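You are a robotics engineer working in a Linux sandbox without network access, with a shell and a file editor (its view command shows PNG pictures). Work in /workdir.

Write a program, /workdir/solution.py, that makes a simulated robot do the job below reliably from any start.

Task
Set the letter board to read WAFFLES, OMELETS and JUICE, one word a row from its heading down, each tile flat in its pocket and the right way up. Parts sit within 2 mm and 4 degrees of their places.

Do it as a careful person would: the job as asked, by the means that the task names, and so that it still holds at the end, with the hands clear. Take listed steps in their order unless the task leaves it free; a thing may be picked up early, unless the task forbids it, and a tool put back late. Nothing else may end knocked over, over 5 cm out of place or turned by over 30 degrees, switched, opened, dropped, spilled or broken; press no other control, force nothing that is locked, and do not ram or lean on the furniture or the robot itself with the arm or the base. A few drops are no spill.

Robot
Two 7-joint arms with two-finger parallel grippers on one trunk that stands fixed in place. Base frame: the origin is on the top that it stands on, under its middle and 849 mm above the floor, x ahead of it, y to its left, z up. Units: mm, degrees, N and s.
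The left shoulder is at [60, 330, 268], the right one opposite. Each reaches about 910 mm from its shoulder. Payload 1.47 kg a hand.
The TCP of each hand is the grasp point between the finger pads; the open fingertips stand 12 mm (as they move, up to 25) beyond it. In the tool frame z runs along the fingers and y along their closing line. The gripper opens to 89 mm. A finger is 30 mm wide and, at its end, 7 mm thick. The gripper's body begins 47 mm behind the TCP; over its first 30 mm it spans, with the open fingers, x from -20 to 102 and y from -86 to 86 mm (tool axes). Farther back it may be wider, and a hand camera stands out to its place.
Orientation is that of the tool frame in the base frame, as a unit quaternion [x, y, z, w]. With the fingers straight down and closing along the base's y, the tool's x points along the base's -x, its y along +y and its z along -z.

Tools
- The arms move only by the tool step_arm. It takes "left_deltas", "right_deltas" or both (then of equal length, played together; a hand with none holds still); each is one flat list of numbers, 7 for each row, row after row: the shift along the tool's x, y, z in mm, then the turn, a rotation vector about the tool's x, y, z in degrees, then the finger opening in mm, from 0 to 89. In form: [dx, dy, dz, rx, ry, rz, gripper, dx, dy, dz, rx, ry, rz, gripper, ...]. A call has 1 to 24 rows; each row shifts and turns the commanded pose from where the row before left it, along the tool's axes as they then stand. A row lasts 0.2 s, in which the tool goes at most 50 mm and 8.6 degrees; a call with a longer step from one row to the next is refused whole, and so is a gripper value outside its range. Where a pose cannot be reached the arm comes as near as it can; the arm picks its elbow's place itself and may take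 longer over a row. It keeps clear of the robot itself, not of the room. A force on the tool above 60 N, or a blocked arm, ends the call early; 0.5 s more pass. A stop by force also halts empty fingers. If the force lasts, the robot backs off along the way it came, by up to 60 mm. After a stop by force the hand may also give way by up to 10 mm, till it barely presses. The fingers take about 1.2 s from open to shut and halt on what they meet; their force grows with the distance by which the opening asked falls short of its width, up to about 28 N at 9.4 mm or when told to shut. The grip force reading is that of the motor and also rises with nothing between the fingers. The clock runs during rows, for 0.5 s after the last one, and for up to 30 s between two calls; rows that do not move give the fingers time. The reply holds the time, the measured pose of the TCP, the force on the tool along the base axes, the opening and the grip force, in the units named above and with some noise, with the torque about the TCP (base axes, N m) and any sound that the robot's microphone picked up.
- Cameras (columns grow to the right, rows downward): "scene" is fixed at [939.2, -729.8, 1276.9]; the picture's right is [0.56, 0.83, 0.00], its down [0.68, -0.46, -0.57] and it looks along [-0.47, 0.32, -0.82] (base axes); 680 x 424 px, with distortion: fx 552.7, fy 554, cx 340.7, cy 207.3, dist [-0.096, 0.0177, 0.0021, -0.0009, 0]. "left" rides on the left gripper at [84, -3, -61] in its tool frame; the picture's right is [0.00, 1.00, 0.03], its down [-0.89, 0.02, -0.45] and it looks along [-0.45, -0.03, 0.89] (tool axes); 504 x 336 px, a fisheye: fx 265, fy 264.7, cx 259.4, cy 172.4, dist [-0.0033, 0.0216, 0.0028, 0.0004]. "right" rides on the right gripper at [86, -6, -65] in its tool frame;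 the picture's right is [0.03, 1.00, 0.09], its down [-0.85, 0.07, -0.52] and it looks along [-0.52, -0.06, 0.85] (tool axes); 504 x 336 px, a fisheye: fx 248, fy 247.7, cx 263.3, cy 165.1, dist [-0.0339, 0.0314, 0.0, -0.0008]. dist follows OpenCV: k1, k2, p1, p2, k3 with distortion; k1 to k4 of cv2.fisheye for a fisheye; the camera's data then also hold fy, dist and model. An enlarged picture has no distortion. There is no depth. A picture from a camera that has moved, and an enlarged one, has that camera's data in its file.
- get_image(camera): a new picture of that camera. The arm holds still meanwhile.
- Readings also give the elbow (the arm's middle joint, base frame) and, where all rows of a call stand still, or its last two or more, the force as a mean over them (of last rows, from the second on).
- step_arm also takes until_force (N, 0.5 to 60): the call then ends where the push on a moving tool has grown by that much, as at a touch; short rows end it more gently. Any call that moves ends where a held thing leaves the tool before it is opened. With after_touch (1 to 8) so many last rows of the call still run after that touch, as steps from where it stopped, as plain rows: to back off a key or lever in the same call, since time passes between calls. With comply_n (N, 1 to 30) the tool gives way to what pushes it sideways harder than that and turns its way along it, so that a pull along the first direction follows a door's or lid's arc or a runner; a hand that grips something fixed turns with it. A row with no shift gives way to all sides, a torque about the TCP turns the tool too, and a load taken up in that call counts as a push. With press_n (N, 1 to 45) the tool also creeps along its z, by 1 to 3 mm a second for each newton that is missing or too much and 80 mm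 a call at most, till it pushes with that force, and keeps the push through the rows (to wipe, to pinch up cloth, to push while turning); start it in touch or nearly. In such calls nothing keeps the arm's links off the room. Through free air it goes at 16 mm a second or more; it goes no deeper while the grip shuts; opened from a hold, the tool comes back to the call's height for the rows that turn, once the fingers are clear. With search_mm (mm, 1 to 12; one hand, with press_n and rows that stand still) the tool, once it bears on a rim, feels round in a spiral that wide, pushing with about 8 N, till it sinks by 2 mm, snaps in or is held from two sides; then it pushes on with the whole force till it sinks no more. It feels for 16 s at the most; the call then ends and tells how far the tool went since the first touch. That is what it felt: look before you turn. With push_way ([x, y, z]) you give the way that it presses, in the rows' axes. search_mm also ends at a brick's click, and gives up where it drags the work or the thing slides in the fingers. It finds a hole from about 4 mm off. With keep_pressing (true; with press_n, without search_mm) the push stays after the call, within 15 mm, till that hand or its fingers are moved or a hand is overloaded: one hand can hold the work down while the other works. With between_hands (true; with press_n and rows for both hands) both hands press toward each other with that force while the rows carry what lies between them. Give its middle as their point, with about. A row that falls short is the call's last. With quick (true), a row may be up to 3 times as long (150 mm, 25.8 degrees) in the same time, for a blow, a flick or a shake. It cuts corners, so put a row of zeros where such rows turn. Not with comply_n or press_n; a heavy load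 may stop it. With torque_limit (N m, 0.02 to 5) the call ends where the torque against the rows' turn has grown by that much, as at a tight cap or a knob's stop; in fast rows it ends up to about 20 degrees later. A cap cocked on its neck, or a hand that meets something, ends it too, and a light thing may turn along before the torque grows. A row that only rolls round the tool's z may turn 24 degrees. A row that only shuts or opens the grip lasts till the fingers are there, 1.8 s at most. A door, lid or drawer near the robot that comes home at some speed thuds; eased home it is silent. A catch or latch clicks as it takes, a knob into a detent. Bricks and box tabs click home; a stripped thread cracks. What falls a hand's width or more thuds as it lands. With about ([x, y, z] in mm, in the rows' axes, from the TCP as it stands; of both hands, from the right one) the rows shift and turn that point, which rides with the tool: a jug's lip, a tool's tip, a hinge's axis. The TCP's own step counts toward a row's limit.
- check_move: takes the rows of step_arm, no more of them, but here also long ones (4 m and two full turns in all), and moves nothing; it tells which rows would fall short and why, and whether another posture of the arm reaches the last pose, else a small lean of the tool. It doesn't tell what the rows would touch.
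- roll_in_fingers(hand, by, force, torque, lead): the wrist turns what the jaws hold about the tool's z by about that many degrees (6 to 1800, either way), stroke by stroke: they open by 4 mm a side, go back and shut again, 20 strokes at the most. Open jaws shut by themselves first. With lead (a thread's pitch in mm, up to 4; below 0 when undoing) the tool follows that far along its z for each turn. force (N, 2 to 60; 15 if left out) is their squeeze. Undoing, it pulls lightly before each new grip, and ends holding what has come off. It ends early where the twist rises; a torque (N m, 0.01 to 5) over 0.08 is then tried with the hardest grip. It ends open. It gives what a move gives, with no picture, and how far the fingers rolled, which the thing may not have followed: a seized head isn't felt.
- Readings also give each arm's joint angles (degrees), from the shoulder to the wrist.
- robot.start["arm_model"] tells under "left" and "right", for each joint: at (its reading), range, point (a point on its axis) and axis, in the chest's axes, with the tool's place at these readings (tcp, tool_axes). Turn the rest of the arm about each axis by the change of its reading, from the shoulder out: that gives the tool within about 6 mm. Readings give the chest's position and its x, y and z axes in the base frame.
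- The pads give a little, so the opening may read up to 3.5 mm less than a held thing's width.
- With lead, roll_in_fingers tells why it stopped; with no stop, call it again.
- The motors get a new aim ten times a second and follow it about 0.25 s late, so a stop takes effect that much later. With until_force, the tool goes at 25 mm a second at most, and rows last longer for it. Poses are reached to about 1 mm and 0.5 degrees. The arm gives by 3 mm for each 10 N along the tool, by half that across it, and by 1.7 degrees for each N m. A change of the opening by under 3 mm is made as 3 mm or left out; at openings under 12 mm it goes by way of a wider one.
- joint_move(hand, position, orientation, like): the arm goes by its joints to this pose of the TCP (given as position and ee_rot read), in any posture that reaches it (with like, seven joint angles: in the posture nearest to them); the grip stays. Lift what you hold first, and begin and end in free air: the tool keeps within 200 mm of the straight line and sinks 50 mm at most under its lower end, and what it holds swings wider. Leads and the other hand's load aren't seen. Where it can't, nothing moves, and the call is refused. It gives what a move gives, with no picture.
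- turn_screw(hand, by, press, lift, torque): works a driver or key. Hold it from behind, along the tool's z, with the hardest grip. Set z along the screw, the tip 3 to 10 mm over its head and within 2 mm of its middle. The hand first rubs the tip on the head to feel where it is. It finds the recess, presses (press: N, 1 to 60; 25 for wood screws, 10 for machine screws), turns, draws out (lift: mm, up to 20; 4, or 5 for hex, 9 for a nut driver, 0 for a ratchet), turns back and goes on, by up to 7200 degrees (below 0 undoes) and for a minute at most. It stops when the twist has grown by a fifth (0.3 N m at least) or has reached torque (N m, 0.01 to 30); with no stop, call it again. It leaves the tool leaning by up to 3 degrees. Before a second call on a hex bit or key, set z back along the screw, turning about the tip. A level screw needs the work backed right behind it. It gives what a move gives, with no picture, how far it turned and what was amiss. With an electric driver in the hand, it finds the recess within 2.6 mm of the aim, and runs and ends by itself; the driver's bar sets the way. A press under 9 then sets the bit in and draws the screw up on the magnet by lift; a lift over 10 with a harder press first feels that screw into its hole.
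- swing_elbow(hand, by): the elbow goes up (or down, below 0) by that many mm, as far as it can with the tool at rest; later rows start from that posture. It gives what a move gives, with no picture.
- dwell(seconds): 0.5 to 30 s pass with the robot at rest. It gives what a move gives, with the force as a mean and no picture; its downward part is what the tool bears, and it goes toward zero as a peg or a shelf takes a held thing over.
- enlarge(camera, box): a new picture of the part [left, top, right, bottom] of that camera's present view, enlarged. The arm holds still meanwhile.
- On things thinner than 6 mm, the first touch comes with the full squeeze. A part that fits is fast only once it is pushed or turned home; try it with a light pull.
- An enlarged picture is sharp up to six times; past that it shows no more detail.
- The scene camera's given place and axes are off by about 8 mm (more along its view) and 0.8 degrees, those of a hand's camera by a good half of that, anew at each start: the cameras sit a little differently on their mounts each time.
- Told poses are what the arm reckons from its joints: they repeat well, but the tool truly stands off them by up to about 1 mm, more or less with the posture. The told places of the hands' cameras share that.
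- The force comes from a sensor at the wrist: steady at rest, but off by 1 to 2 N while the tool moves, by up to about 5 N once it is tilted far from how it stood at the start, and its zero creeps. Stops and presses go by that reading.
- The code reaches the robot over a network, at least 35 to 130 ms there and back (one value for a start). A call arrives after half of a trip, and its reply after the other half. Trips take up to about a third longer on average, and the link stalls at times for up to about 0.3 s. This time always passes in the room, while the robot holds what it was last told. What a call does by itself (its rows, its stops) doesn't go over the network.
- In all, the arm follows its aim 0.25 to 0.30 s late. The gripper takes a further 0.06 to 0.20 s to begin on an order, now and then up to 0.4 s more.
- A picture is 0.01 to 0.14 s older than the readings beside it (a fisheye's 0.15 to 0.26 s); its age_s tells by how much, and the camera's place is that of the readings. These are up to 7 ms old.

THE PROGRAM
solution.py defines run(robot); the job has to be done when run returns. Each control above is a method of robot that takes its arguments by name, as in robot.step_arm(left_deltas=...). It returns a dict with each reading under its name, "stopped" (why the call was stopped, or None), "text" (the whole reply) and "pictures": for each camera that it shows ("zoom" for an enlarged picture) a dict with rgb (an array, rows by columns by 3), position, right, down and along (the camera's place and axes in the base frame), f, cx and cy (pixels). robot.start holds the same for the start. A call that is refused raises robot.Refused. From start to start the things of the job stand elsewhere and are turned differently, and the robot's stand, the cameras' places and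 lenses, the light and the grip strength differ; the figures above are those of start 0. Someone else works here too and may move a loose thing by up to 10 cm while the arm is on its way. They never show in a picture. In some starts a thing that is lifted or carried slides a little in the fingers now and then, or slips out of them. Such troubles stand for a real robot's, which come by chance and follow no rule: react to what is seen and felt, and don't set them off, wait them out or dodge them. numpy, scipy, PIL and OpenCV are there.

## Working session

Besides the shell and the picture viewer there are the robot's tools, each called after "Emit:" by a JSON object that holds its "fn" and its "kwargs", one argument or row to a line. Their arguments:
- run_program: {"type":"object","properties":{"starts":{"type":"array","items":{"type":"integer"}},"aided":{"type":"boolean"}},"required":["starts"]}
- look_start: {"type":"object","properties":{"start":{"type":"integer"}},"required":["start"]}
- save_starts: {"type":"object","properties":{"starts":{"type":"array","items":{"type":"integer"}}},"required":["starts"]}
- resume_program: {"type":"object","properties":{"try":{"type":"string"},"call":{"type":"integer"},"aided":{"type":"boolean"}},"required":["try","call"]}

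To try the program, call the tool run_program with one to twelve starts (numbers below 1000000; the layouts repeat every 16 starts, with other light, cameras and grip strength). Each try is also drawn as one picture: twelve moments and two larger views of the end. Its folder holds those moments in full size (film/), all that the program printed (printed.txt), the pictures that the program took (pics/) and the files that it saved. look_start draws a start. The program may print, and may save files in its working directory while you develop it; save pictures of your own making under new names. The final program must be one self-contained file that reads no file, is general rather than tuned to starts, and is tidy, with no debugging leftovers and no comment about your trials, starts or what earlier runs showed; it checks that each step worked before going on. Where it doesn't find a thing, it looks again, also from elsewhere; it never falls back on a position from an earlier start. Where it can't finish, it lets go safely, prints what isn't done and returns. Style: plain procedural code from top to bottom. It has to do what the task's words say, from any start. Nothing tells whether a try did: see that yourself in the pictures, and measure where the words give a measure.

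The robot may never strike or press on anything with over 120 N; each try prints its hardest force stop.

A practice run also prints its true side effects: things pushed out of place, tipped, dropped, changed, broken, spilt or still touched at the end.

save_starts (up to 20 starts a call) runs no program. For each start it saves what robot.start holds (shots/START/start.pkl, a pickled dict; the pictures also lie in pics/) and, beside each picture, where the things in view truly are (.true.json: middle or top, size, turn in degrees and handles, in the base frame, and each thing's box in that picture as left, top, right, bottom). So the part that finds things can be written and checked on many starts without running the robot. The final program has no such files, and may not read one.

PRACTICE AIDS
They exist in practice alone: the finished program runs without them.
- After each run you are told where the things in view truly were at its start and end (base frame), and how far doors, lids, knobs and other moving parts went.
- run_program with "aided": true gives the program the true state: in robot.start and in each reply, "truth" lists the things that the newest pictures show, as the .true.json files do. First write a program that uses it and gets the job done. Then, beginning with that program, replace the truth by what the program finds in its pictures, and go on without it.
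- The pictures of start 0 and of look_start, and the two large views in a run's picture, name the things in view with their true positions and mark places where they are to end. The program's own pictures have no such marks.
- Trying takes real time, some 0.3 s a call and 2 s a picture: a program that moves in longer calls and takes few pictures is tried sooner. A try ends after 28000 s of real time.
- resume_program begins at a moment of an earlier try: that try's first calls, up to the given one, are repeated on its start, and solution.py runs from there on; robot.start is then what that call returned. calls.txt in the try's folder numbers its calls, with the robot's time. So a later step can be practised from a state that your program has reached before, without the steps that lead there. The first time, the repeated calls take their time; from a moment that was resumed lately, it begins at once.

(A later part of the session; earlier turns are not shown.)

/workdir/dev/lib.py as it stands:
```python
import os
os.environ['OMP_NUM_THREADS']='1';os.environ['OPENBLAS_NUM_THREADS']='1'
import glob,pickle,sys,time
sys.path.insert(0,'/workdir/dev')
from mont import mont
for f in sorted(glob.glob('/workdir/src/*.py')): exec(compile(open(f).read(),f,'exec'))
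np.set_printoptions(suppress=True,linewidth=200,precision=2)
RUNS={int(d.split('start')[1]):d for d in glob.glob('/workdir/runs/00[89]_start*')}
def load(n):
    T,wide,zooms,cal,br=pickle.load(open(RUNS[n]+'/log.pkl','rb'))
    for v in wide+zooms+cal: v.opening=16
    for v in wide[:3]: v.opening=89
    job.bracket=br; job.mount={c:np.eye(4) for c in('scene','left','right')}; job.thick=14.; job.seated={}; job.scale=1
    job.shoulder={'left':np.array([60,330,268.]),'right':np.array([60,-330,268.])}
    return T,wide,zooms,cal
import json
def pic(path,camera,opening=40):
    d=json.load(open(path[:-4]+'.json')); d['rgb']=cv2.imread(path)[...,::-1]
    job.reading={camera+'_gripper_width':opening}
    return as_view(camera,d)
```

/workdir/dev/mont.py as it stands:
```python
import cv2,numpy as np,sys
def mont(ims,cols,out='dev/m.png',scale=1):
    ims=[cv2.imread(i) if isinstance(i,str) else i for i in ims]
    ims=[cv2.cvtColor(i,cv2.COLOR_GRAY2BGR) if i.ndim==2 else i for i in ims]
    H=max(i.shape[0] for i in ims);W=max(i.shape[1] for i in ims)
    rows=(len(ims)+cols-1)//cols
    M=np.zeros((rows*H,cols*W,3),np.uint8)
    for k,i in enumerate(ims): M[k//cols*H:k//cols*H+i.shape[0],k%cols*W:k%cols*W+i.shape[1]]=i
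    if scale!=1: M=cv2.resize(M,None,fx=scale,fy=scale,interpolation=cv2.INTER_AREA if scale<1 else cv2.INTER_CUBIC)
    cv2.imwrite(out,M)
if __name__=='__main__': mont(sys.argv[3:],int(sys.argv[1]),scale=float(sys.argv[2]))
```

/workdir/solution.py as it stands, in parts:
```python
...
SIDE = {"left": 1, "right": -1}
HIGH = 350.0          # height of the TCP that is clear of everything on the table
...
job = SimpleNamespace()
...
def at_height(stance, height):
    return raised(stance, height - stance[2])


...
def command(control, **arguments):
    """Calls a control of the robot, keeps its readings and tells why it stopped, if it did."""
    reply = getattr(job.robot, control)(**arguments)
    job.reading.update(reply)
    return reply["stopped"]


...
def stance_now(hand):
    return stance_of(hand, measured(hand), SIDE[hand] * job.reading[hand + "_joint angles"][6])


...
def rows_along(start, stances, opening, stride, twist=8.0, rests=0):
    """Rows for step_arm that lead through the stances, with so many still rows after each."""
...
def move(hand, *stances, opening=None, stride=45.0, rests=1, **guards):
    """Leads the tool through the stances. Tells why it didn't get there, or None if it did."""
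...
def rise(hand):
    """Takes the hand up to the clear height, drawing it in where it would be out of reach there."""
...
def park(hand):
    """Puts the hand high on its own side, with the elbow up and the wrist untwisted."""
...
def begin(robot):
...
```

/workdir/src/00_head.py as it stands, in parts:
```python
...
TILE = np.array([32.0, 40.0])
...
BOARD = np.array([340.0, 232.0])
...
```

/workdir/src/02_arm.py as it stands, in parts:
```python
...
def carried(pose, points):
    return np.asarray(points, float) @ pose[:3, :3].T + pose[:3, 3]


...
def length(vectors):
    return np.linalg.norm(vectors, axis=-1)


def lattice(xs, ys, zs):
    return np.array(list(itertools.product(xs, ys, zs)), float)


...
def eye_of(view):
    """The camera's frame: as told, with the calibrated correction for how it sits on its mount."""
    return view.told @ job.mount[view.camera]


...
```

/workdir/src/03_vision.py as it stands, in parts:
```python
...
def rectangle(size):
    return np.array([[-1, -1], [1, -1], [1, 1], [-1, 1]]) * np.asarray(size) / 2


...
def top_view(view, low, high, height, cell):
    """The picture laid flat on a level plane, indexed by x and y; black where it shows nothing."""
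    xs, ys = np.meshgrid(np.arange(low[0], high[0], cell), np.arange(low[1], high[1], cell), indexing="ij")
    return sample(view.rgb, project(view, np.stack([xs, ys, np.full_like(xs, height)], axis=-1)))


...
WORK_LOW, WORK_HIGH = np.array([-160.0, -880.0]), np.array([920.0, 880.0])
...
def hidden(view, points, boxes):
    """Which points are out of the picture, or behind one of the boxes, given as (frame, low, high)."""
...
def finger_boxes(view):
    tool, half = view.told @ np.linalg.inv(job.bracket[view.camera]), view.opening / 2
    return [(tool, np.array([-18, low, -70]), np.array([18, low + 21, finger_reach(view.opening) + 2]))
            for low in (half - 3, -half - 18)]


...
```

View /workdir/dev/m.png

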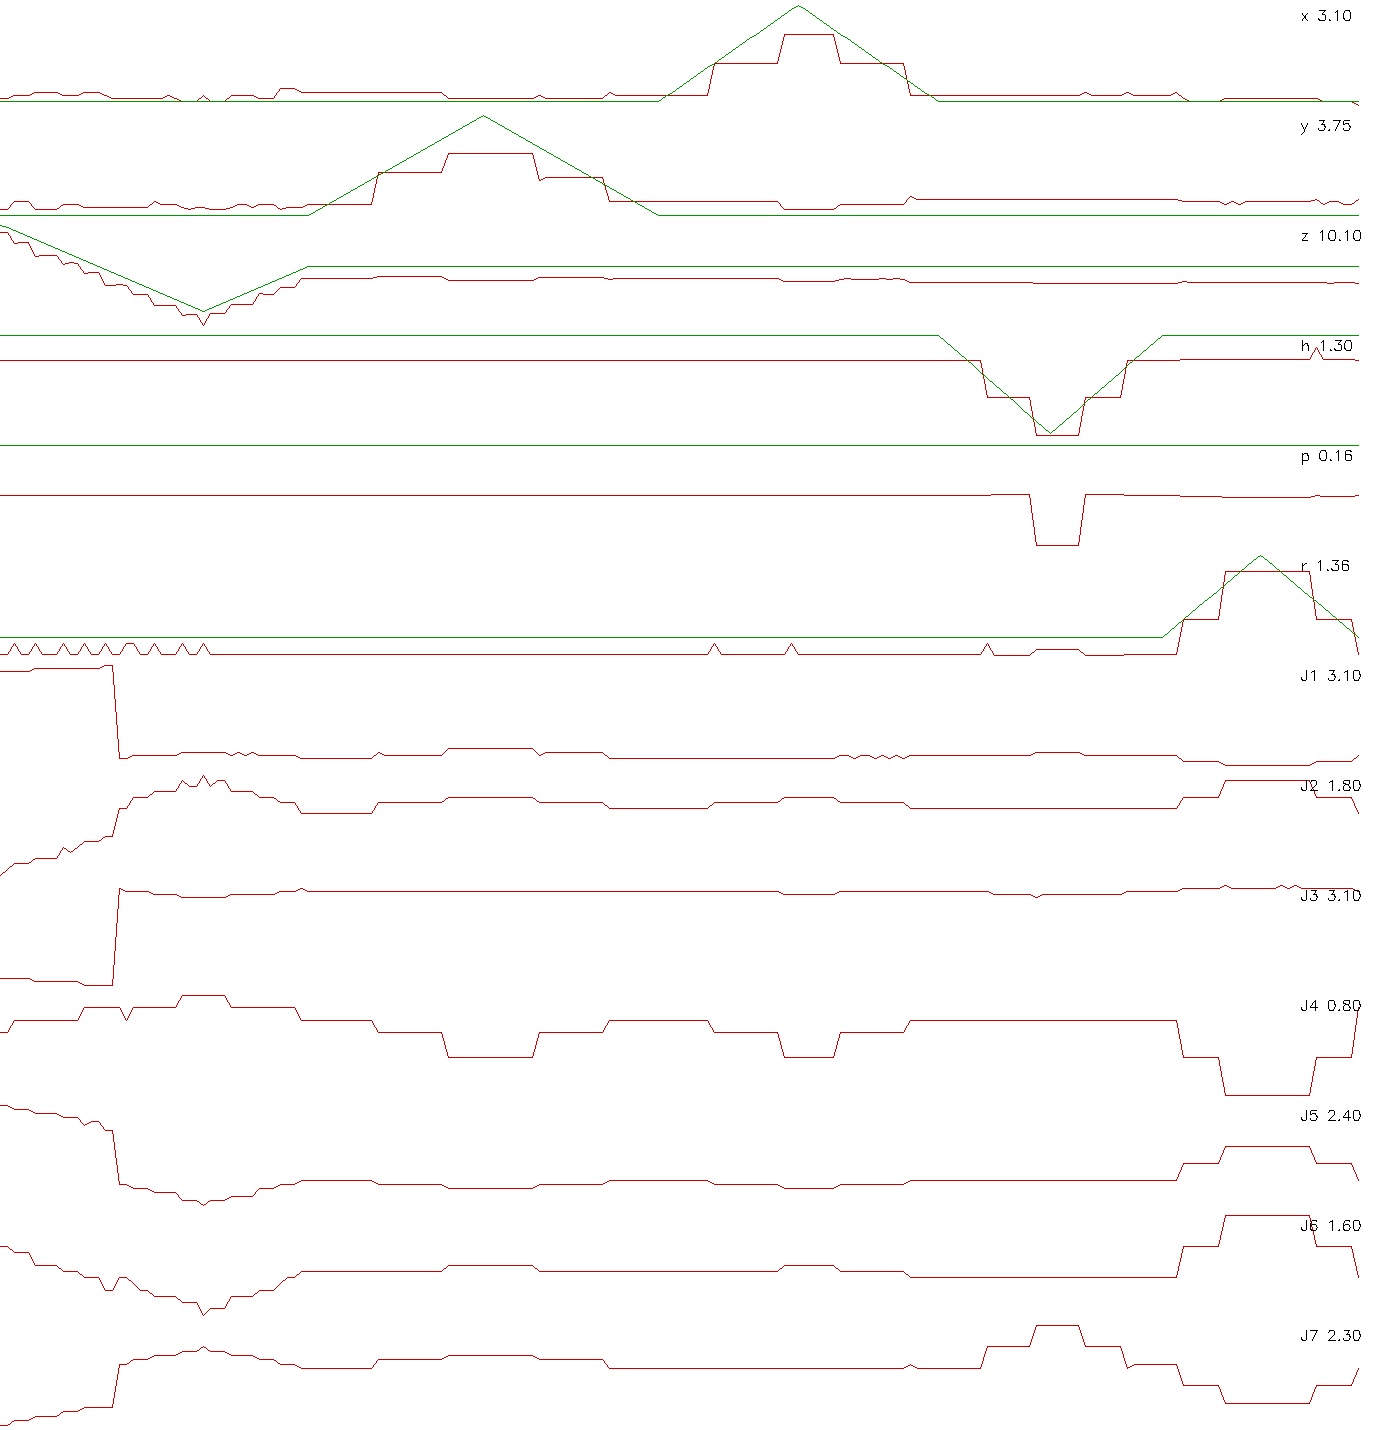

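```bash
cd /workdir && cat > dev/exp3.py <<'EOF'


import pickle
def run(robot):
    begin(robot); hand='right'
    for h in SIDE: rise(h)
    for h in sorted(SIDE,key=lambda h:-SIDE[h]*job.aim[h][1]): park(h)
    s=np.array([400,0,100,60,0,0.]); move(hand,at_height(s,HIGH),s); L=[]; rng=np.random.default_rng(0); a=s.copy()
    for k in range(120):
        b=s+(-1)**k*np.r_[rng.uniform(2,5,3),rng.uniform(.8,1.3,3)*(k>=80)]
        rows=rows_along(a,[b],89,50); a=b
        command('step_arm',right_deltas=rows.ravel().tolist()); L.append([*(b-s),*(stance_now(hand)-s)])
    pickle.dump(np.array(L),open('log.pkl','wb'))
EOF
cat src/0[0-3]*.py dev/exp3.py > solution.py
```

```text
(no output)
```

Emit:
{"fn": "run_program", "kwargs": {
  "starts": [19],
  "aided": true
}}

```text
start 19: the program ran to its end; ended at 111 s after 125 calls; force stops 0; side effects: none; picture: runs/015_start19/film.png
truly, at the start (base frame, mm): letter board middle [399.0, 1.0, 6.0], turned 90.0 degrees; letter tile middle [526.0, -408.0, 4.0], turned 83.0 degrees; letter tile middle [422.0, 348.0, 4.0], turned -146.0 degrees; letter tile middle [683.0, -245.0, 4.0], turned 83.0 degrees; letter tile middle [354.0, 433.0, 4.0], turned 11.0 degrees; letter tile middle [294.0, 304.0, 4.0], turned -64.0 degrees; letter tile middle [386.0, -211.0, 4.0], turned 93.0 degrees; letter tile middle [402.0, 227.0, 4.0], turned -54.0 degrees; letter tile middle [384.0, -387.0, 4.0], turned -144.0 degrees; letter tile middle [269.0, -266.0, 4.0], turned -78.0 degrees; letter tile middle [622.0, 320.0, 4.0], turned 142.0 degrees; letter tile middle [555.0, -280.0, 4.0], turned -79.0 degrees; letter tile middle [220.0, 198.0, 4.0], turned 53.0 degrees; letter tile middle [401.0,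 -299.0, 4.0], turned 8.0 degrees; letter tile middle [465.0, -232.0, 4.0], turned -27.0 degrees; letter tile middle [535.0, 313.0, 4.0], turned 46.0 degrees
truly, at the end (base frame, mm): letter board middle [399.0, 1.0, 6.0], turned 90.0 degrees; letter tile middle [526.0, -408.0, 4.0], turned 83.0 degrees; letter tile middle [422.0, 348.0, 4.0], turned -146.0 degrees; letter tile middle [683.0, -245.0, 4.0], turned 83.0 degrees; letter tile middle [354.0, 433.0, 4.0], turned 11.0 degrees; letter tile middle [294.0, 304.0, 4.0], turned -64.0 degrees; letter tile middle [386.0, -211.0, 4.0], turned 93.0 degrees; letter tile middle [402.0, 227.0, 4.0], turned -54.0 degrees; letter tile middle [384.0, -387.0, 4.0], turned -144.0 degrees; letter tile middle [269.0, -266.0, 4.0], turned -78.0 degrees; letter tile middle [622.0, 320.0, 4.0], turned 142.0 degrees; letter tile middle [555.0, -280.0, 4.0], turned -79.0 degrees; letter tile middle [220.0, 198.0, 4.0], turned 53.0 degrees; letter tile middle [401.0, -299.0, 4.0], turned 8.0 degrees; letter tile middle [465.0, -232.0, 4.0], turned -27.0 degrees; letter tile middle [535.0, 313.0, 4.0], turned 46.0 degrees
```

```bash
cd /workdir && python - <<'EOF'
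import pickle,numpy as np,cv2,glob
L=pickle.load(open(sorted(glob.glob('runs/*_start19/log.pkl'))[-1],'rb'))
im=np.full((6*160,1200,3),255,np.uint8)
for k in range(6):
    e=L[:,6+k]-L[:,k]; print(k,e.mean().round(2),e.std().round(2),np.ptp(e).round(2))
    for i,(x,y) in enumerate(zip(L[:,k],e-e.mean())): cv2.circle(im,(int(600+x*(110 if k<3 else 400)),int(k*160+80-y*(80 if k<3 else 200))),3,(0,0,200) if i<80 else (200,0,0),-1)
    cv2.line(im,(0,k*160),(1200,k*160),(0,0,0))
cv2.imwrite('dev/m.png',im)
EOF
```

```text
0 -0.06 0.32 1.65
1 -0.03 0.29 1.25
2 -0.28 0.31 1.53
3 -0.01 0.09 0.53
4 0.05 0.08 0.62
5 0.05 0.1 0.45
```

View /workdir/dev/m.png

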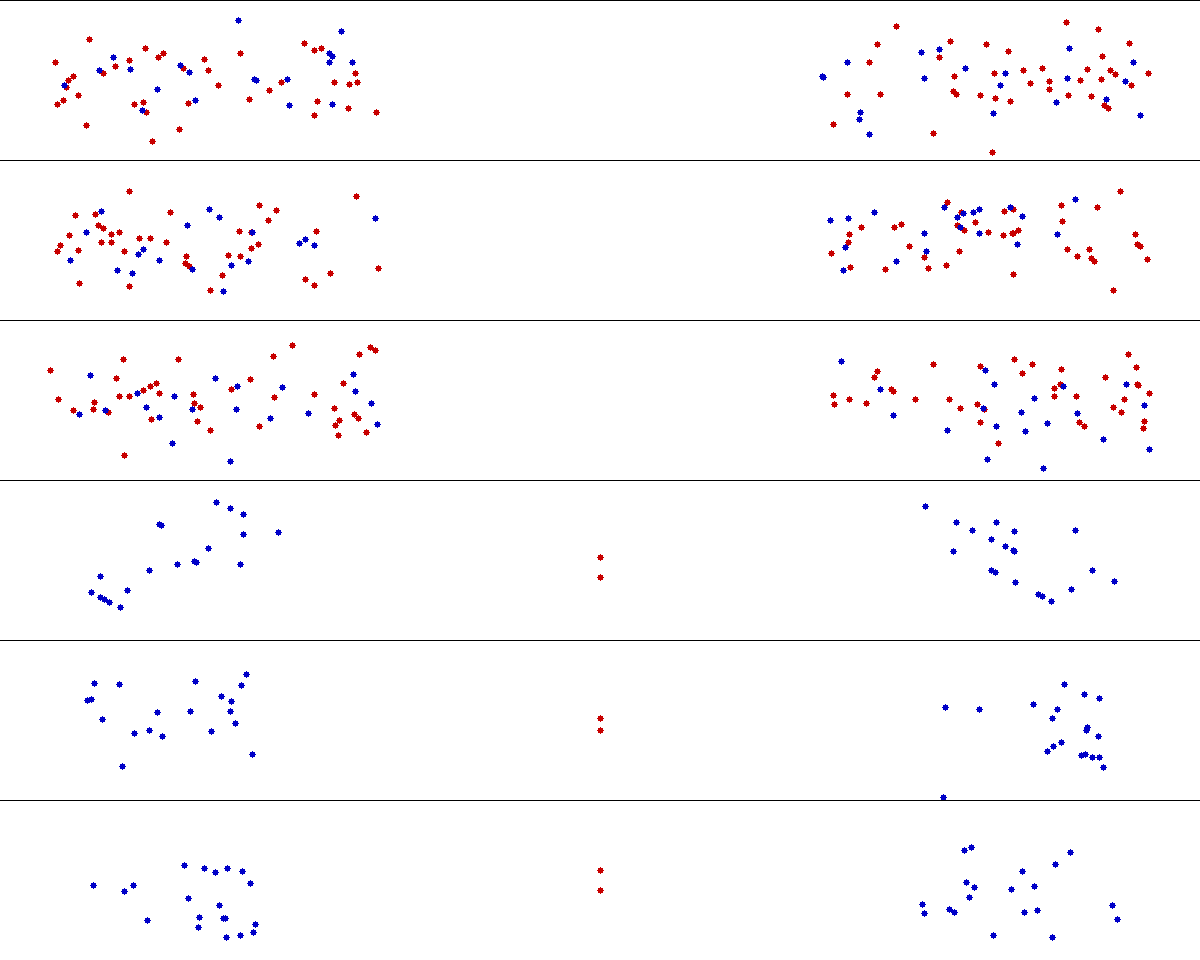

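```bash
cd /workdir && cat > src/04_space.py <<'EOF'


# ---------------------------------------------------------------- what is in the way
# A relief holds the height of whatever stands on each cell of the work area.

CELL = 2.0
CELLS = tuple(np.round((WORK_HIGH - WORK_LOW) / CELL).astype(int))


def corners_of(pose, size):
    return carried(pose, np.insert(rectangle(size), 2, 0, axis=1))


def stamp(relief, points, height, cell=CELL):
    """Writes a height over the convex hull of the points."""
    spots = np.round((points[:, :2] - WORK_LOW) / cell).astype(np.int32)
    cv2.fillConvexPoly(relief, cv2.convexHull(np.ascontiguousarray(spots[:, ::-1])), float(height))


def disc(radius):
    return cv2.getStructuringElement(cv2.MORPH_ELLIPSE, (2 * radius + 1,) * 2)


def map_obstacles(views):
    """The relief of the other things on the table: all space is carved away through which bare table is seen."""
    cell = 4.0
    places = lattice(*(np.arange(low, high, cell) for low, high in zip(WORK_LOW, WORK_HIGH)), [job.table])
    work = np.zeros(np.round((WORK_HIGH - WORK_LOW) / cell).astype(int), np.uint8)
    for pose, size in [(job.board, BOARD), *((tile.pose, TILE) for tile in job.tiles)]:
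        stamp(work, corners_of(pose, size * job.scale), 1, cell)
    around = cv2.dilate(work, disc(16)) > cv2.dilate(work, disc(5))
    verdicts = []
    for view in views:
        shades = np.log(top_view(view, WORK_LOW, WORK_HIGH, job.table, cell).astype(np.float32) + 10)
        tints = np.dstack([cv2.blur(shades[..., ::2] - shades[..., 1:2], (3, 3)), shades[..., 1]])
        shown = ~hidden(view, places, finger_boxes(view) if view.camera in SIDE else []).reshape(work.shape)
        if np.sum(shown & around) > 500:
            usual = np.median(tints[shown & around], axis=0)
            smooth = cv2.morphologyEx(shades[..., 1], cv2.MORPH_GRADIENT, disc(1)) < 0.15
            bare = shown & smooth & (length((tints - usual) / [0.15, 0.11, 0.8]) < 1)
            verdicts.append((eye_of(view)[:3, 3], bare, shown & ~bare))
    bare, other = (np.sum([verdict[kind] for verdict in verdicts], axis=0) for kind in (1, 2))
    _, patches = cv2.connectedComponents(cv2.morphologyEx((bare > other).astype(np.uint8), cv2.MORPH_OPEN, disc(2)))
    top = np.zeros_like(work)
    stamp(top, places[(np.isin(patches, patches[around]) & (patches > 0)).ravel()], 1, cell)
    top = cv2.erode(top, disc(2))
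    standing = (top > cv2.dilate(work, disc(4)))
    heights = np.zeros(work.shape, np.float32)
    for height in np.arange(10, HIGH - 40, 15):
        votes = np.zeros(work.shape, np.float32)
        for eye, bare, other in verdicts:
            ratio = (eye[2] - job.table) / max(eye[2] - job.table - height, 1)
            column, row = (1 - ratio) * (eye[1::-1] - WORK_LOW[::-1]) / cell
            votes += cv2.warpAffine((other * (top > work) - 3 * bare).astype(np.float32),
                                    np.array([[ratio, 0, column], [0, ratio, row]]), work.shape[::-1],
                                    flags=cv2.INTER_LINEAR | cv2.WARP_INVERSE_MAP)
        standing &= votes >= 0
        heights[standing] = height + 15
    return heights
EOF
cd dev; cat > t4.py <<'EOF'
from lib import *
ims=[]
for n in map(int,sys.argv[1:]):
    T,wide,zooms,cal=load(n); job.board,job.scale,job.mount,job.tiles=pickle.load(open(f'state{n}.pkl','rb')); job.table=T[0]['foot_top_z'][0]
    t0=time.time(); H=map_obstacles(wide[1:]); print(n,time.time()-t0)
    if H.shape[0]>300: H=H[::2,::2]-job.table
    A=np.array([top_view(v,WORK_LOW,WORK_HIGH,job.table,4) for v in wide],float); A[A.sum(-1)==0]=np.nan
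    ims+=[wide[3].rgb[::1,::1,::-1].copy(),np.nan_to_num(np.nanmedian(A,0))[...,::-1].astype(np.uint8),None]
    ims[-3]=cv2.resize(ims[-3],(440,270),interpolation=cv2.INTER_AREA)
    c=cv2.applyColorMap(np.clip(H*255/300,0,255).astype(np.uint8),cv2.COLORMAP_JET); ims[-1]=np.where(H[...,None]>1,c,ims[-2]//2)
mont(ims,3,'m.png',1.2)
EOF
python t4.py 0 1 2 4 5 2>&1 | grep -v Warn
```

```text
0 1.0701782703399658
1 0.8437256813049316
2 0.8284158706665039
4 0.8439867496490479
5 0.8450732231140137
```

View /workdir/dev/m.png

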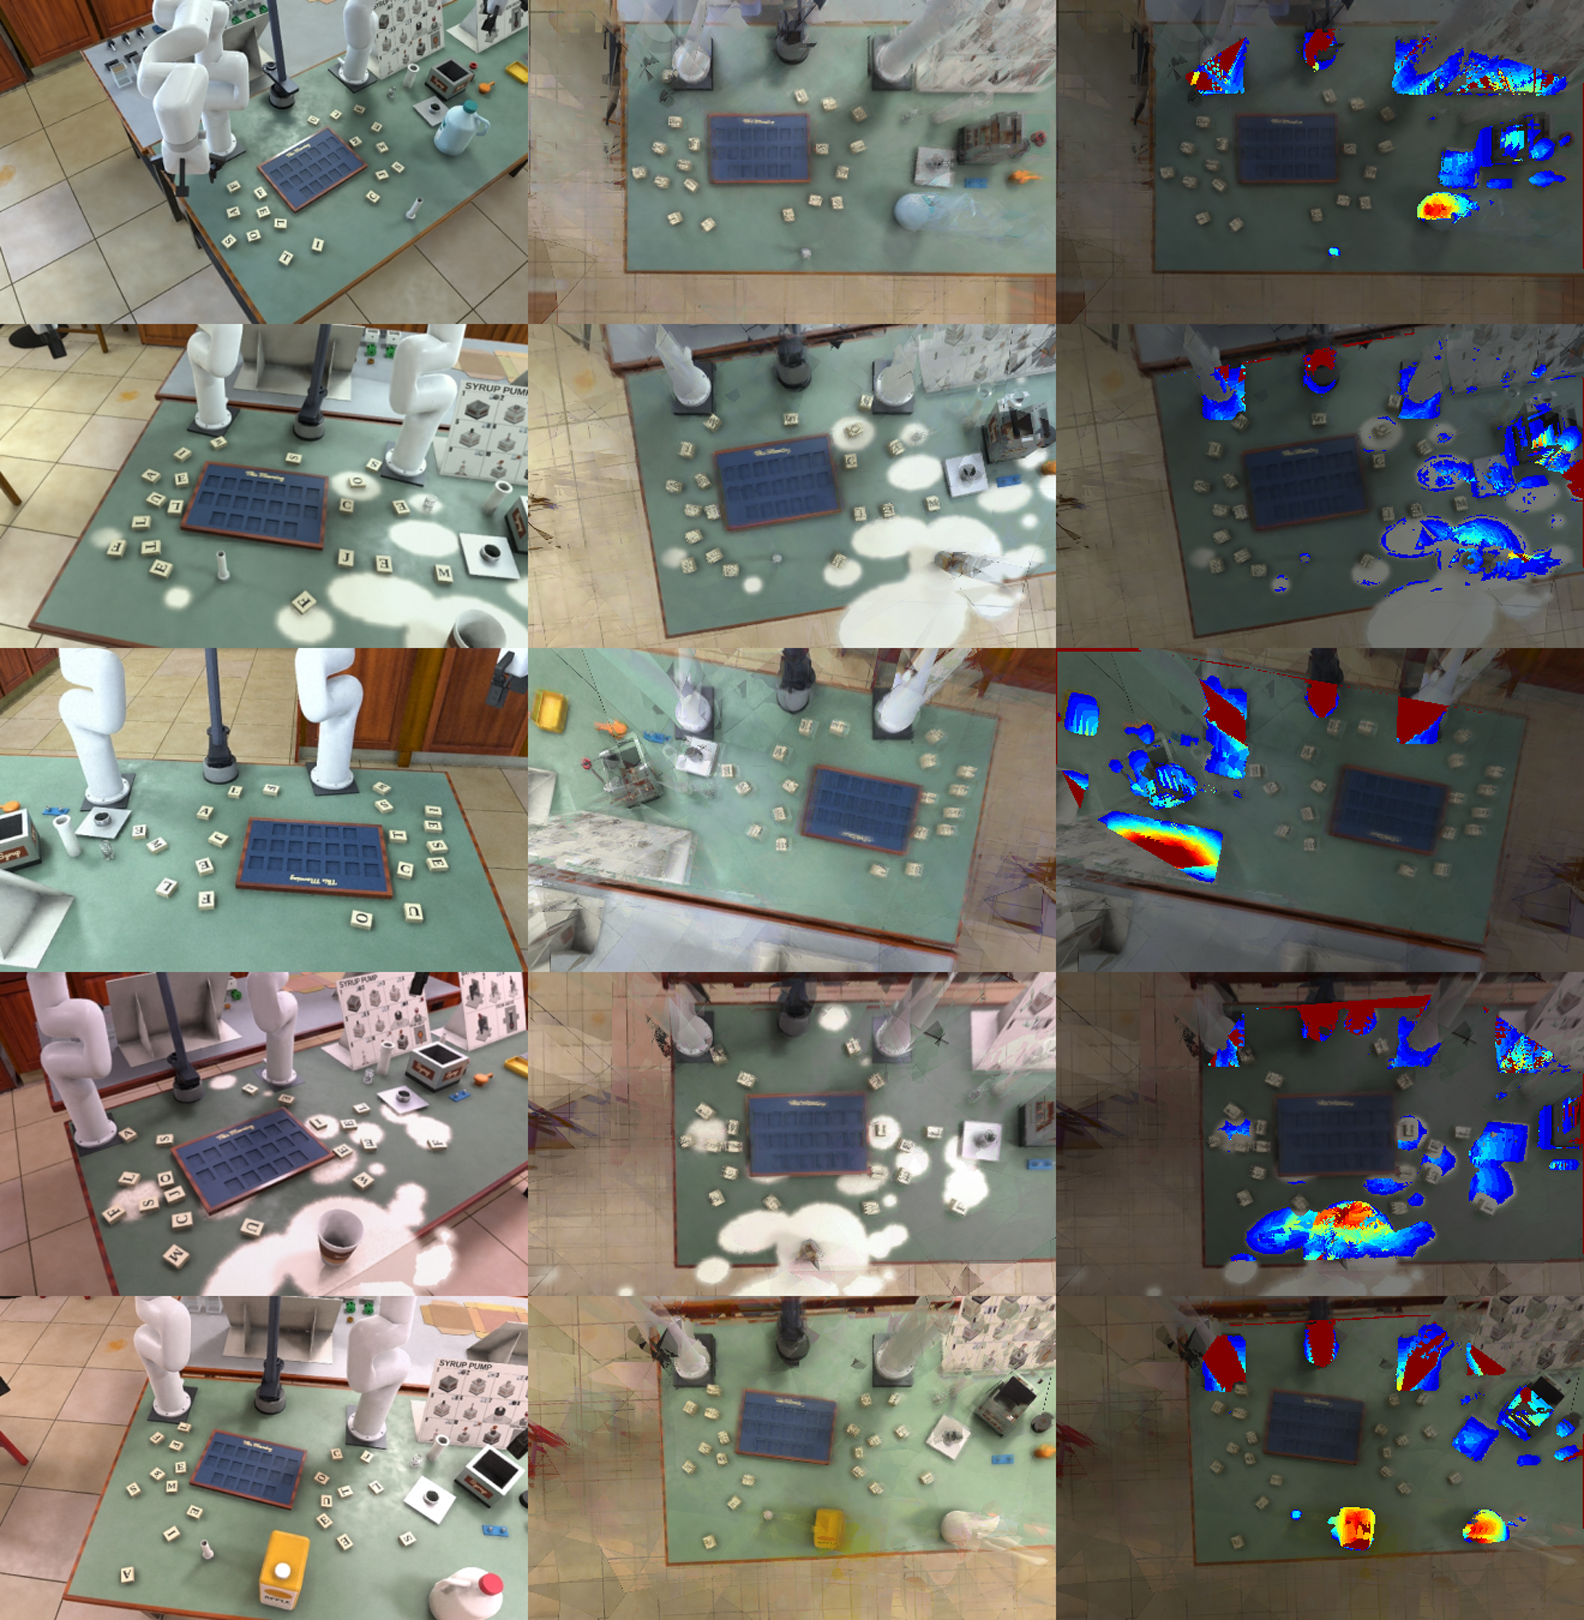

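```bash
cd /workdir; wc -l src/*; cat src/00_head.py; head -c 1500 src/01_glyphs.py; echo; cat src/02_arm.py
```

```text
   23 src/00_head.py
   46 src/01_glyphs.py
  264 src/02_arm.py
  343 src/03_vision.py
   59 src/04_space.py
  735 total
"""Sets a letter board: finds the board and the tiles, then seats the tiles one by one, checking each."""
import itertools
from types import SimpleNamespace

import cv2
import numpy as np
from scipy import ndimage
from scipy.optimize import least_squares
from scipy.spatial.transform import Rotation

WORDS = ("WAFFLES", "OMELETS", "JUICE")

# Proportions of the board and its tiles. The size of a unit (job.scale, about 1 mm) is measured.
TILE = np.array([32.0, 40.0])
LABEL = 0.2
POCKET = np.array([33.2, 41.2])
BOARD = np.array([340.0, 232.0])
PANEL = np.array([320.0, 212.0])
POCKETS = [(letter, 44.0 * (column - (len(word) - 1) / 2), 44.0 - 60.0 * row)
           for row, word in enumerate(WORDS) for column, letter in enumerate(word)]
# Heights in tile thicknesses (job.thick, measured): panel over table, frame over panel, depth of a pocket.
PANEL_HEIGHT, FRAME_LIP, POCKET_DEPTH = 16 / 14, 1 / 14, 5 / 14

# Outlines of the letters as x,y from the middle of a tile's face, in tenths of a unit, with the ink on the left.
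GLYPHS = {
    "A": "-24,114 -103,-92 -106,-95 -120,-99 -121,-110 -53,-110 -53,-100 -54,-99 -78,-95 -81,-93 -61,-37 23,-37 "
         "26,-38 46,-94 41,-96 21,-99 20,-101 21,-111 119,-111 120,-100 105,-95 102,-93 24,113 22,114 | -17,79 "
         "18,-17 16,-18 -53,-18 -54,-16 -19,78",
    "C": "-75,-83 -58,-96 -43,-103 -25,-108 -9,-111 17,-112 45,-110 75,-104 93,-98 95,-46 93,-42 80,-43 74,-79 "
         "69,-83 55,-90 34,-95 14,-95 -6,-91 -19,-85 -32,-74 -43,-55 -50,-30 -52,-4 -51,25 -45,52 -37,70 -23,84 "
         "-11,91 7,96 28,97 51,92 60,89 72,82 77,51 89,50 91,52 90,103 62,110 42,113 13,114 -15,113 -31,110 -50,103 "
         "-64,95 -80,82 -93,64 -101,45 -106,19 -107,-8 -104,-29 -98,-49 -89,-67",
    "E": "-111,115 -112,105 -111,103 -85,99 -82,97 -82,-94 -85,-96 -111,-100 -112,-101 -111,-111 92,-112 96,-52 "
         "95,-49 81,-50 72,-88 70,-91 24,-93 -27,-93 -29,-92 -28,-6 30,-5 31,-8 36,-30 50,-31 51,-29 50,38 36,38 "
         "31,15 29,13 -27,13 -29,14 -29,96 22,97 60,94 62,93 67,59 80,58 82,60 82,115",
    "F": "-101,115 -102,107 -101,103 -73,98 -72,-94 -75,-96 -99,-100 -99,-111 -95,-112 18,-112 19,-102 17,-100 "
         "-17,-96 -19,-94 -19,-17 -17,-15 35,-15 37,-17 42,-43 56,-44 57,-42 57,30 55,32 42,31 37,5 35,3 -18,4 "
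         "-19,96 -18,97 13,97 66,94 67,92 72,56 73,55 87,55 88,57 88,114 58,115",
    "I": "-56,115 -57,105 -56,104 -30,99 -28,97

SIDE = {"left": 1, "right": -1}
HIGH = 350.0          # height of the TCP that is clear of everything on the table
NARROW = 16.0         # opening at which the fingers hide little of the hand camera's view
FINGERS_DOWN = np.diag([1.0, -1.0, -1.0])

job = SimpleNamespace()


# ---------------------------------------------------------------- frames
# A frame is a 4 x 4 matrix. A stance of the tool is (x, y, z, heading, pitch, roll): the heading is the way
# its camera side faces, and a positive pitch swings the fingertips to that side.

def frame(turn=np.eye(3), place=(0, 0, 0)):
    result = np.eye(4)
    result[:3, :3], result[:3, 3] = turn, place
    return result


def flat_frame(place, yaw):
    return frame(Rotation.from_euler("z", yaw, degrees=True).as_matrix(), place)


def nudge(change):
    """The frame of a shift in mm and a rotation vector in degrees."""
    return frame(cv2.Rodrigues(np.radians(change[3:6]))[0], change[:3])


def carried(pose, points):
    return np.asarray(points, float) @ pose[:3, :3].T + pose[:3, 3]


def within(pose, points):
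    return (np.asarray(points, float) - pose[:3, 3]) @ pose[:3, :3]


def yaw_of(pose):
    return np.degrees(np.arctan2(pose[1, 0], pose[0, 0]))


def tilt_of(pose):
    return np.degrees(np.arccos(np.clip(pose[2, 2], -1, 1)))


def wrap(angle):
    return (angle + 180) % 360 - 180


def length(vectors):
    return np.linalg.norm(vectors, axis=-1)


def lattice(xs, ys, zs):
    return np.array(list(itertools.product(xs, ys, zs)), float)


def tool_turns(stances):
    angles = np.asarray(stances, float)[..., 3:] * [1, -1, 1]
    return Rotation.from_euler("ZYX", angles, degrees=True).as_matrix() @ FINGERS_DOWN


def tool_frame(stance):
    return frame(tool_turns(stance), stance[:3])


def bearing(hand, place):
    away = np.asarray(place, float)[..., :2] - job.shoulder[hand][:2]
    return np.degrees(np.arctan2(away[..., 1], away[..., 0]))


def stance_of(hand, pose, twist=0.0):
    """The stance of a tool frame, wound so that the wrist's twist is nearest to the given one."""
    heading, pitch, roll = Rotation.from_matrix(pose[:3, :3] @ FINGERS_DOWN).as_euler("ZYX", degrees=True)
    middle = bearing(hand, pose[:3, 3]) + twist
    return np.array([*pose[:3, 3], middle + wrap(heading - middle), -pitch, roll])


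def polar_stance(hand, outward, radius, height, pitch=0.0):
    angle = SIDE[hand] * outward
    x, y = job.shoulder[hand][:2] + radius * np.array([np.cos(np.radians(angle)), np.sin(np.radians(angle))])
    return np.array([x, y, height, angle, pitch, 0.0])


def raised(stance, by):
    return stance + np.array([0, 0, by, 0, 0, 0])


def at_height(stance, height):
    return raised(stance, height - stance[2])


# ---------------------------------------------------------------- moving the arms

def command(control, **arguments):
    """Calls a control of the robot, keeps its readings and tells why it stopped, if it did."""
    reply = getattr(job.robot, control)(**arguments)
    job.reading.update(reply)
    return reply["stopped"]


def measured(hand):
    return frame(Rotation.from_quat(job.reading[hand + "_ee_rot"]).as_matrix(), job.reading[hand + "_position"])


def stance_now(hand):
    return stance_of(hand, measured(hand), SIDE[hand] * job.reading[hand + "_joint angles"][6])


def finger_reach(opening):
    """How far the fingertips stand beyond the TCP; they swing on links as they shut."""
    return np.interp(opening, [0, 28, 40, 50, 60, 70, 89], [24.5, 24.8, 23.8, 22.5, 20.6, 18.3, 12.0])


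def rows_along(start, stances, opening, stride, twist=8.0, rests=0):
    """Rows for step_arm that lead through the stances, with so many still rows after each."""
    rows = []
    for end in stances:
        count = int(np.ceil(max(length((end - start)[:3]) / stride, np.abs(end - start)[3:].sum() / twist, 1e-9)))
        poses = [tool_frame(stance) for stance in np.linspace(start, end, count + 1)]
        for before, after in zip(poses, poses[1:]):
            step = np.linalg.inv(before) @ after
            rows.append([*step[:3, 3], *Rotation.from_matrix(step[:3, :3]).as_rotvec(degrees=True), opening])
        rows += [[0, 0, 0, 0, 0, 0, opening]] * rests
        start = end
    return np.array(rows, float)


def move(hand, *stances, opening=None, stride=45.0, rests=1, **guards):
    """Leads the tool through the stances. Tells why it didn't get there, or None if it did."""
    if opening is not None:
        job.opening[hand] = float(np.clip(opening, 0, 89))
    rows = rows_along(job.aim[hand], stances, job.opening[hand], stride, rests=rests)
    for part in np.array_split(rows, -(-len(rows) // 24)):
        stopped = command("step_arm", **{hand + "_deltas": part.ravel().tolist()}, **guards)
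        if stopped:
            job.aim[hand] = stance_now(hand)
            return stopped
    miss = stance_now(hand) - stances[-1]
    miss[3] = wrap(miss[3])
    if length(miss[:3]) > 5 or length(miss[3:]) > 3:
        job.aim[hand] = stance_now(hand)
        return "the arm fell short"
    # Rows are relative, so in free air the readings slowly correct the reckoned aim.
    free = length(job.reading[hand + "_ft_force"]) < 1.5 or stances[-1][2] > 60
    job.aim[hand] = stances[-1] + (0.25 * miss if free else 0)
    return None


def can_follow(hand, stances, opening):
    rows = rows_along(job.aim[hand], stances, opening, stride=1000.0, twist=75.0)
    try:
        return "short" not in job.robot.check_move(**{hand + "_deltas": rows.ravel().tolist()})["text"]
    except job.robot.Refused:
        return False


def rise(hand):
    """Takes the hand up to the clear height, drawing it in where it would be out of reach there."""
    now = job.aim[hand]
    if now[2] < HIGH - 5:
        radius = length(now[:2] - job.shoulder[hand][:2])
        top = polar_stance(hand, SIDE[hand] * bearing(hand, now), np.clip(radius, 330, 600), HIGH)
        top[3] = now[3]
        move(hand, top)


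def park(hand):
    """Puts the hand high on its own side, with the elbow up and the wrist untwisted."""
    rest = polar_stance(hand, 35, 400, HIGH + 60)
    if length(job.aim[hand] - rest) < 5:
        return
    rise(hand)
    try:
        command("joint_move", hand=hand, position=rest[:3].tolist(), like=[-35, -25, 0, 114, 0, 91, 0],
                orientation=Rotation.from_matrix(tool_turns(rest)).as_quat().tolist())
        job.aim[hand] = rest if length(stance_now(hand) - rest) < 3 else stance_now(hand)
    except job.robot.Refused:
        move(hand, rest)


def take_turn(hand):
    park("left" if hand == "right" else "right")


# ---------------------------------------------------------------- cameras

def as_view(camera, picture):
    axes = Rotation.from_matrix(np.array([picture["right"], picture["down"], picture["along"]]).T).as_matrix()
    return SimpleNamespace(camera=camera, rgb=np.ascontiguousarray(picture["rgb"], np.uint8),
                           told=frame(axes, picture["position"]), model=picture.get("model"),
                           opening=job.reading.get(camera + "_gripper_width"),
                           dist=picture.get("dist"), centre=np.array([picture["cx"], picture["cy"]]),
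                           focal=np.array([picture["f"], picture.get("fy", picture["f"])]))


def eye_of(view):
    """The camera's frame: as told, with the calibrated correction for how it sits on its mount."""
    return view.told @ job.mount[view.camera]


def project(view, points, eye=None):
    local = within(eye_of(view) if eye is None else eye, points)
    flat = local[..., :2] / np.maximum(local[..., 2:], 1e-3)
    radius = length(flat)[..., None] + 1e-9
    if view.model == "fisheye":
        angle = np.arctan(radius)
        flat = flat / radius * angle * np.polyval([*view.dist[::-1], 1], angle ** 2)
    elif view.dist is not None:
        k1, k2, p1, p2, k3 = view.dist
        near = flat * np.minimum(1, 1 / radius)
        square = np.minimum(radius, 1) ** 2
        flat = flat * (np.polyval([k3, k2, k1, 1], square) + 2 * near @ [[p2], [p1]]) + square * [p2, p1]
    return flat * view.focal + view.centre


def on_level(view, pixels, height):
    """Where the rays of an enlarged picture's pixels meet a level plane; far off for those that don't."""
    eye = eye_of(view)
    rays = np.insert((np.asarray(pixels, float) - view.centre) / view.focal, 2, 1, axis=-1) @ eye[:3, :3].T
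    return eye[:3, 3] + rays * (height - eye[2, 3]) / np.minimum(rays[..., 2:], -0.05)


def in_picture(view, pixels, margin=0):
    return np.all((pixels >= margin) & (pixels <= np.array(view.rgb.shape[1::-1]) - 1 - margin), axis=-1)


def sample(image, pixels, smooth=cv2.INTER_LINEAR):
    return cv2.remap(image, np.clip(pixels, -9, 9999).astype(np.float32), None, smooth)


def snapshot(camera):
    return as_view(camera, job.robot.get_image(camera=camera)["pictures"][camera])


def enlarged(hand, box):
    return as_view(hand, job.robot.enlarge(camera=hand, box=[int(edge) for edge in box])["pictures"]["zoom"])


def close_up(hand, points):
    """An enlarged picture of the part of the hand camera's view that holds the points."""
    lens = job.lens[hand]
    size = np.array(lens.rgb.shape[1::-1])
    pixels = project(lens, points, measured(hand) @ job.bracket[hand] @ job.mount[hand])
    low = np.clip(pixels.min(axis=0), 0, size - 60)
    return enlarged(hand, [*low, *np.clip(pixels.max(axis=0), low + 60, size)])


def sweep(hand):
    """The hand camera's whole view in six overlapping enlarged pictures."""
    height, width = job.lens[hand].rgb.shape[:2]
    side = 0.57 * height
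    return [enlarged(hand, [left, top, left + side, top + side])
            for top in (0, height - side) for left in np.linspace(0.03 * width, 0.97 * width - side, 3)]


def begin(robot):
    job.robot, job.reading = robot, dict(robot.start)
    job.shoulder = {hand: np.add(robot.start["chest position"], robot.start["arm_model"][hand]["point"][0])
                    for hand in SIDE}
    job.aim = {hand: stance_now(hand) for hand in SIDE}
    job.opening = {hand: 89.0 for hand in SIDE}
    job.lens = {camera: as_view(camera, picture) for camera, picture in robot.start["pictures"].items()}
    job.mount = {camera: np.eye(4) for camera in job.lens}
    job.bracket = {hand: np.linalg.inv(measured(hand)) @ job.lens[hand].told for hand in SIDE}
```

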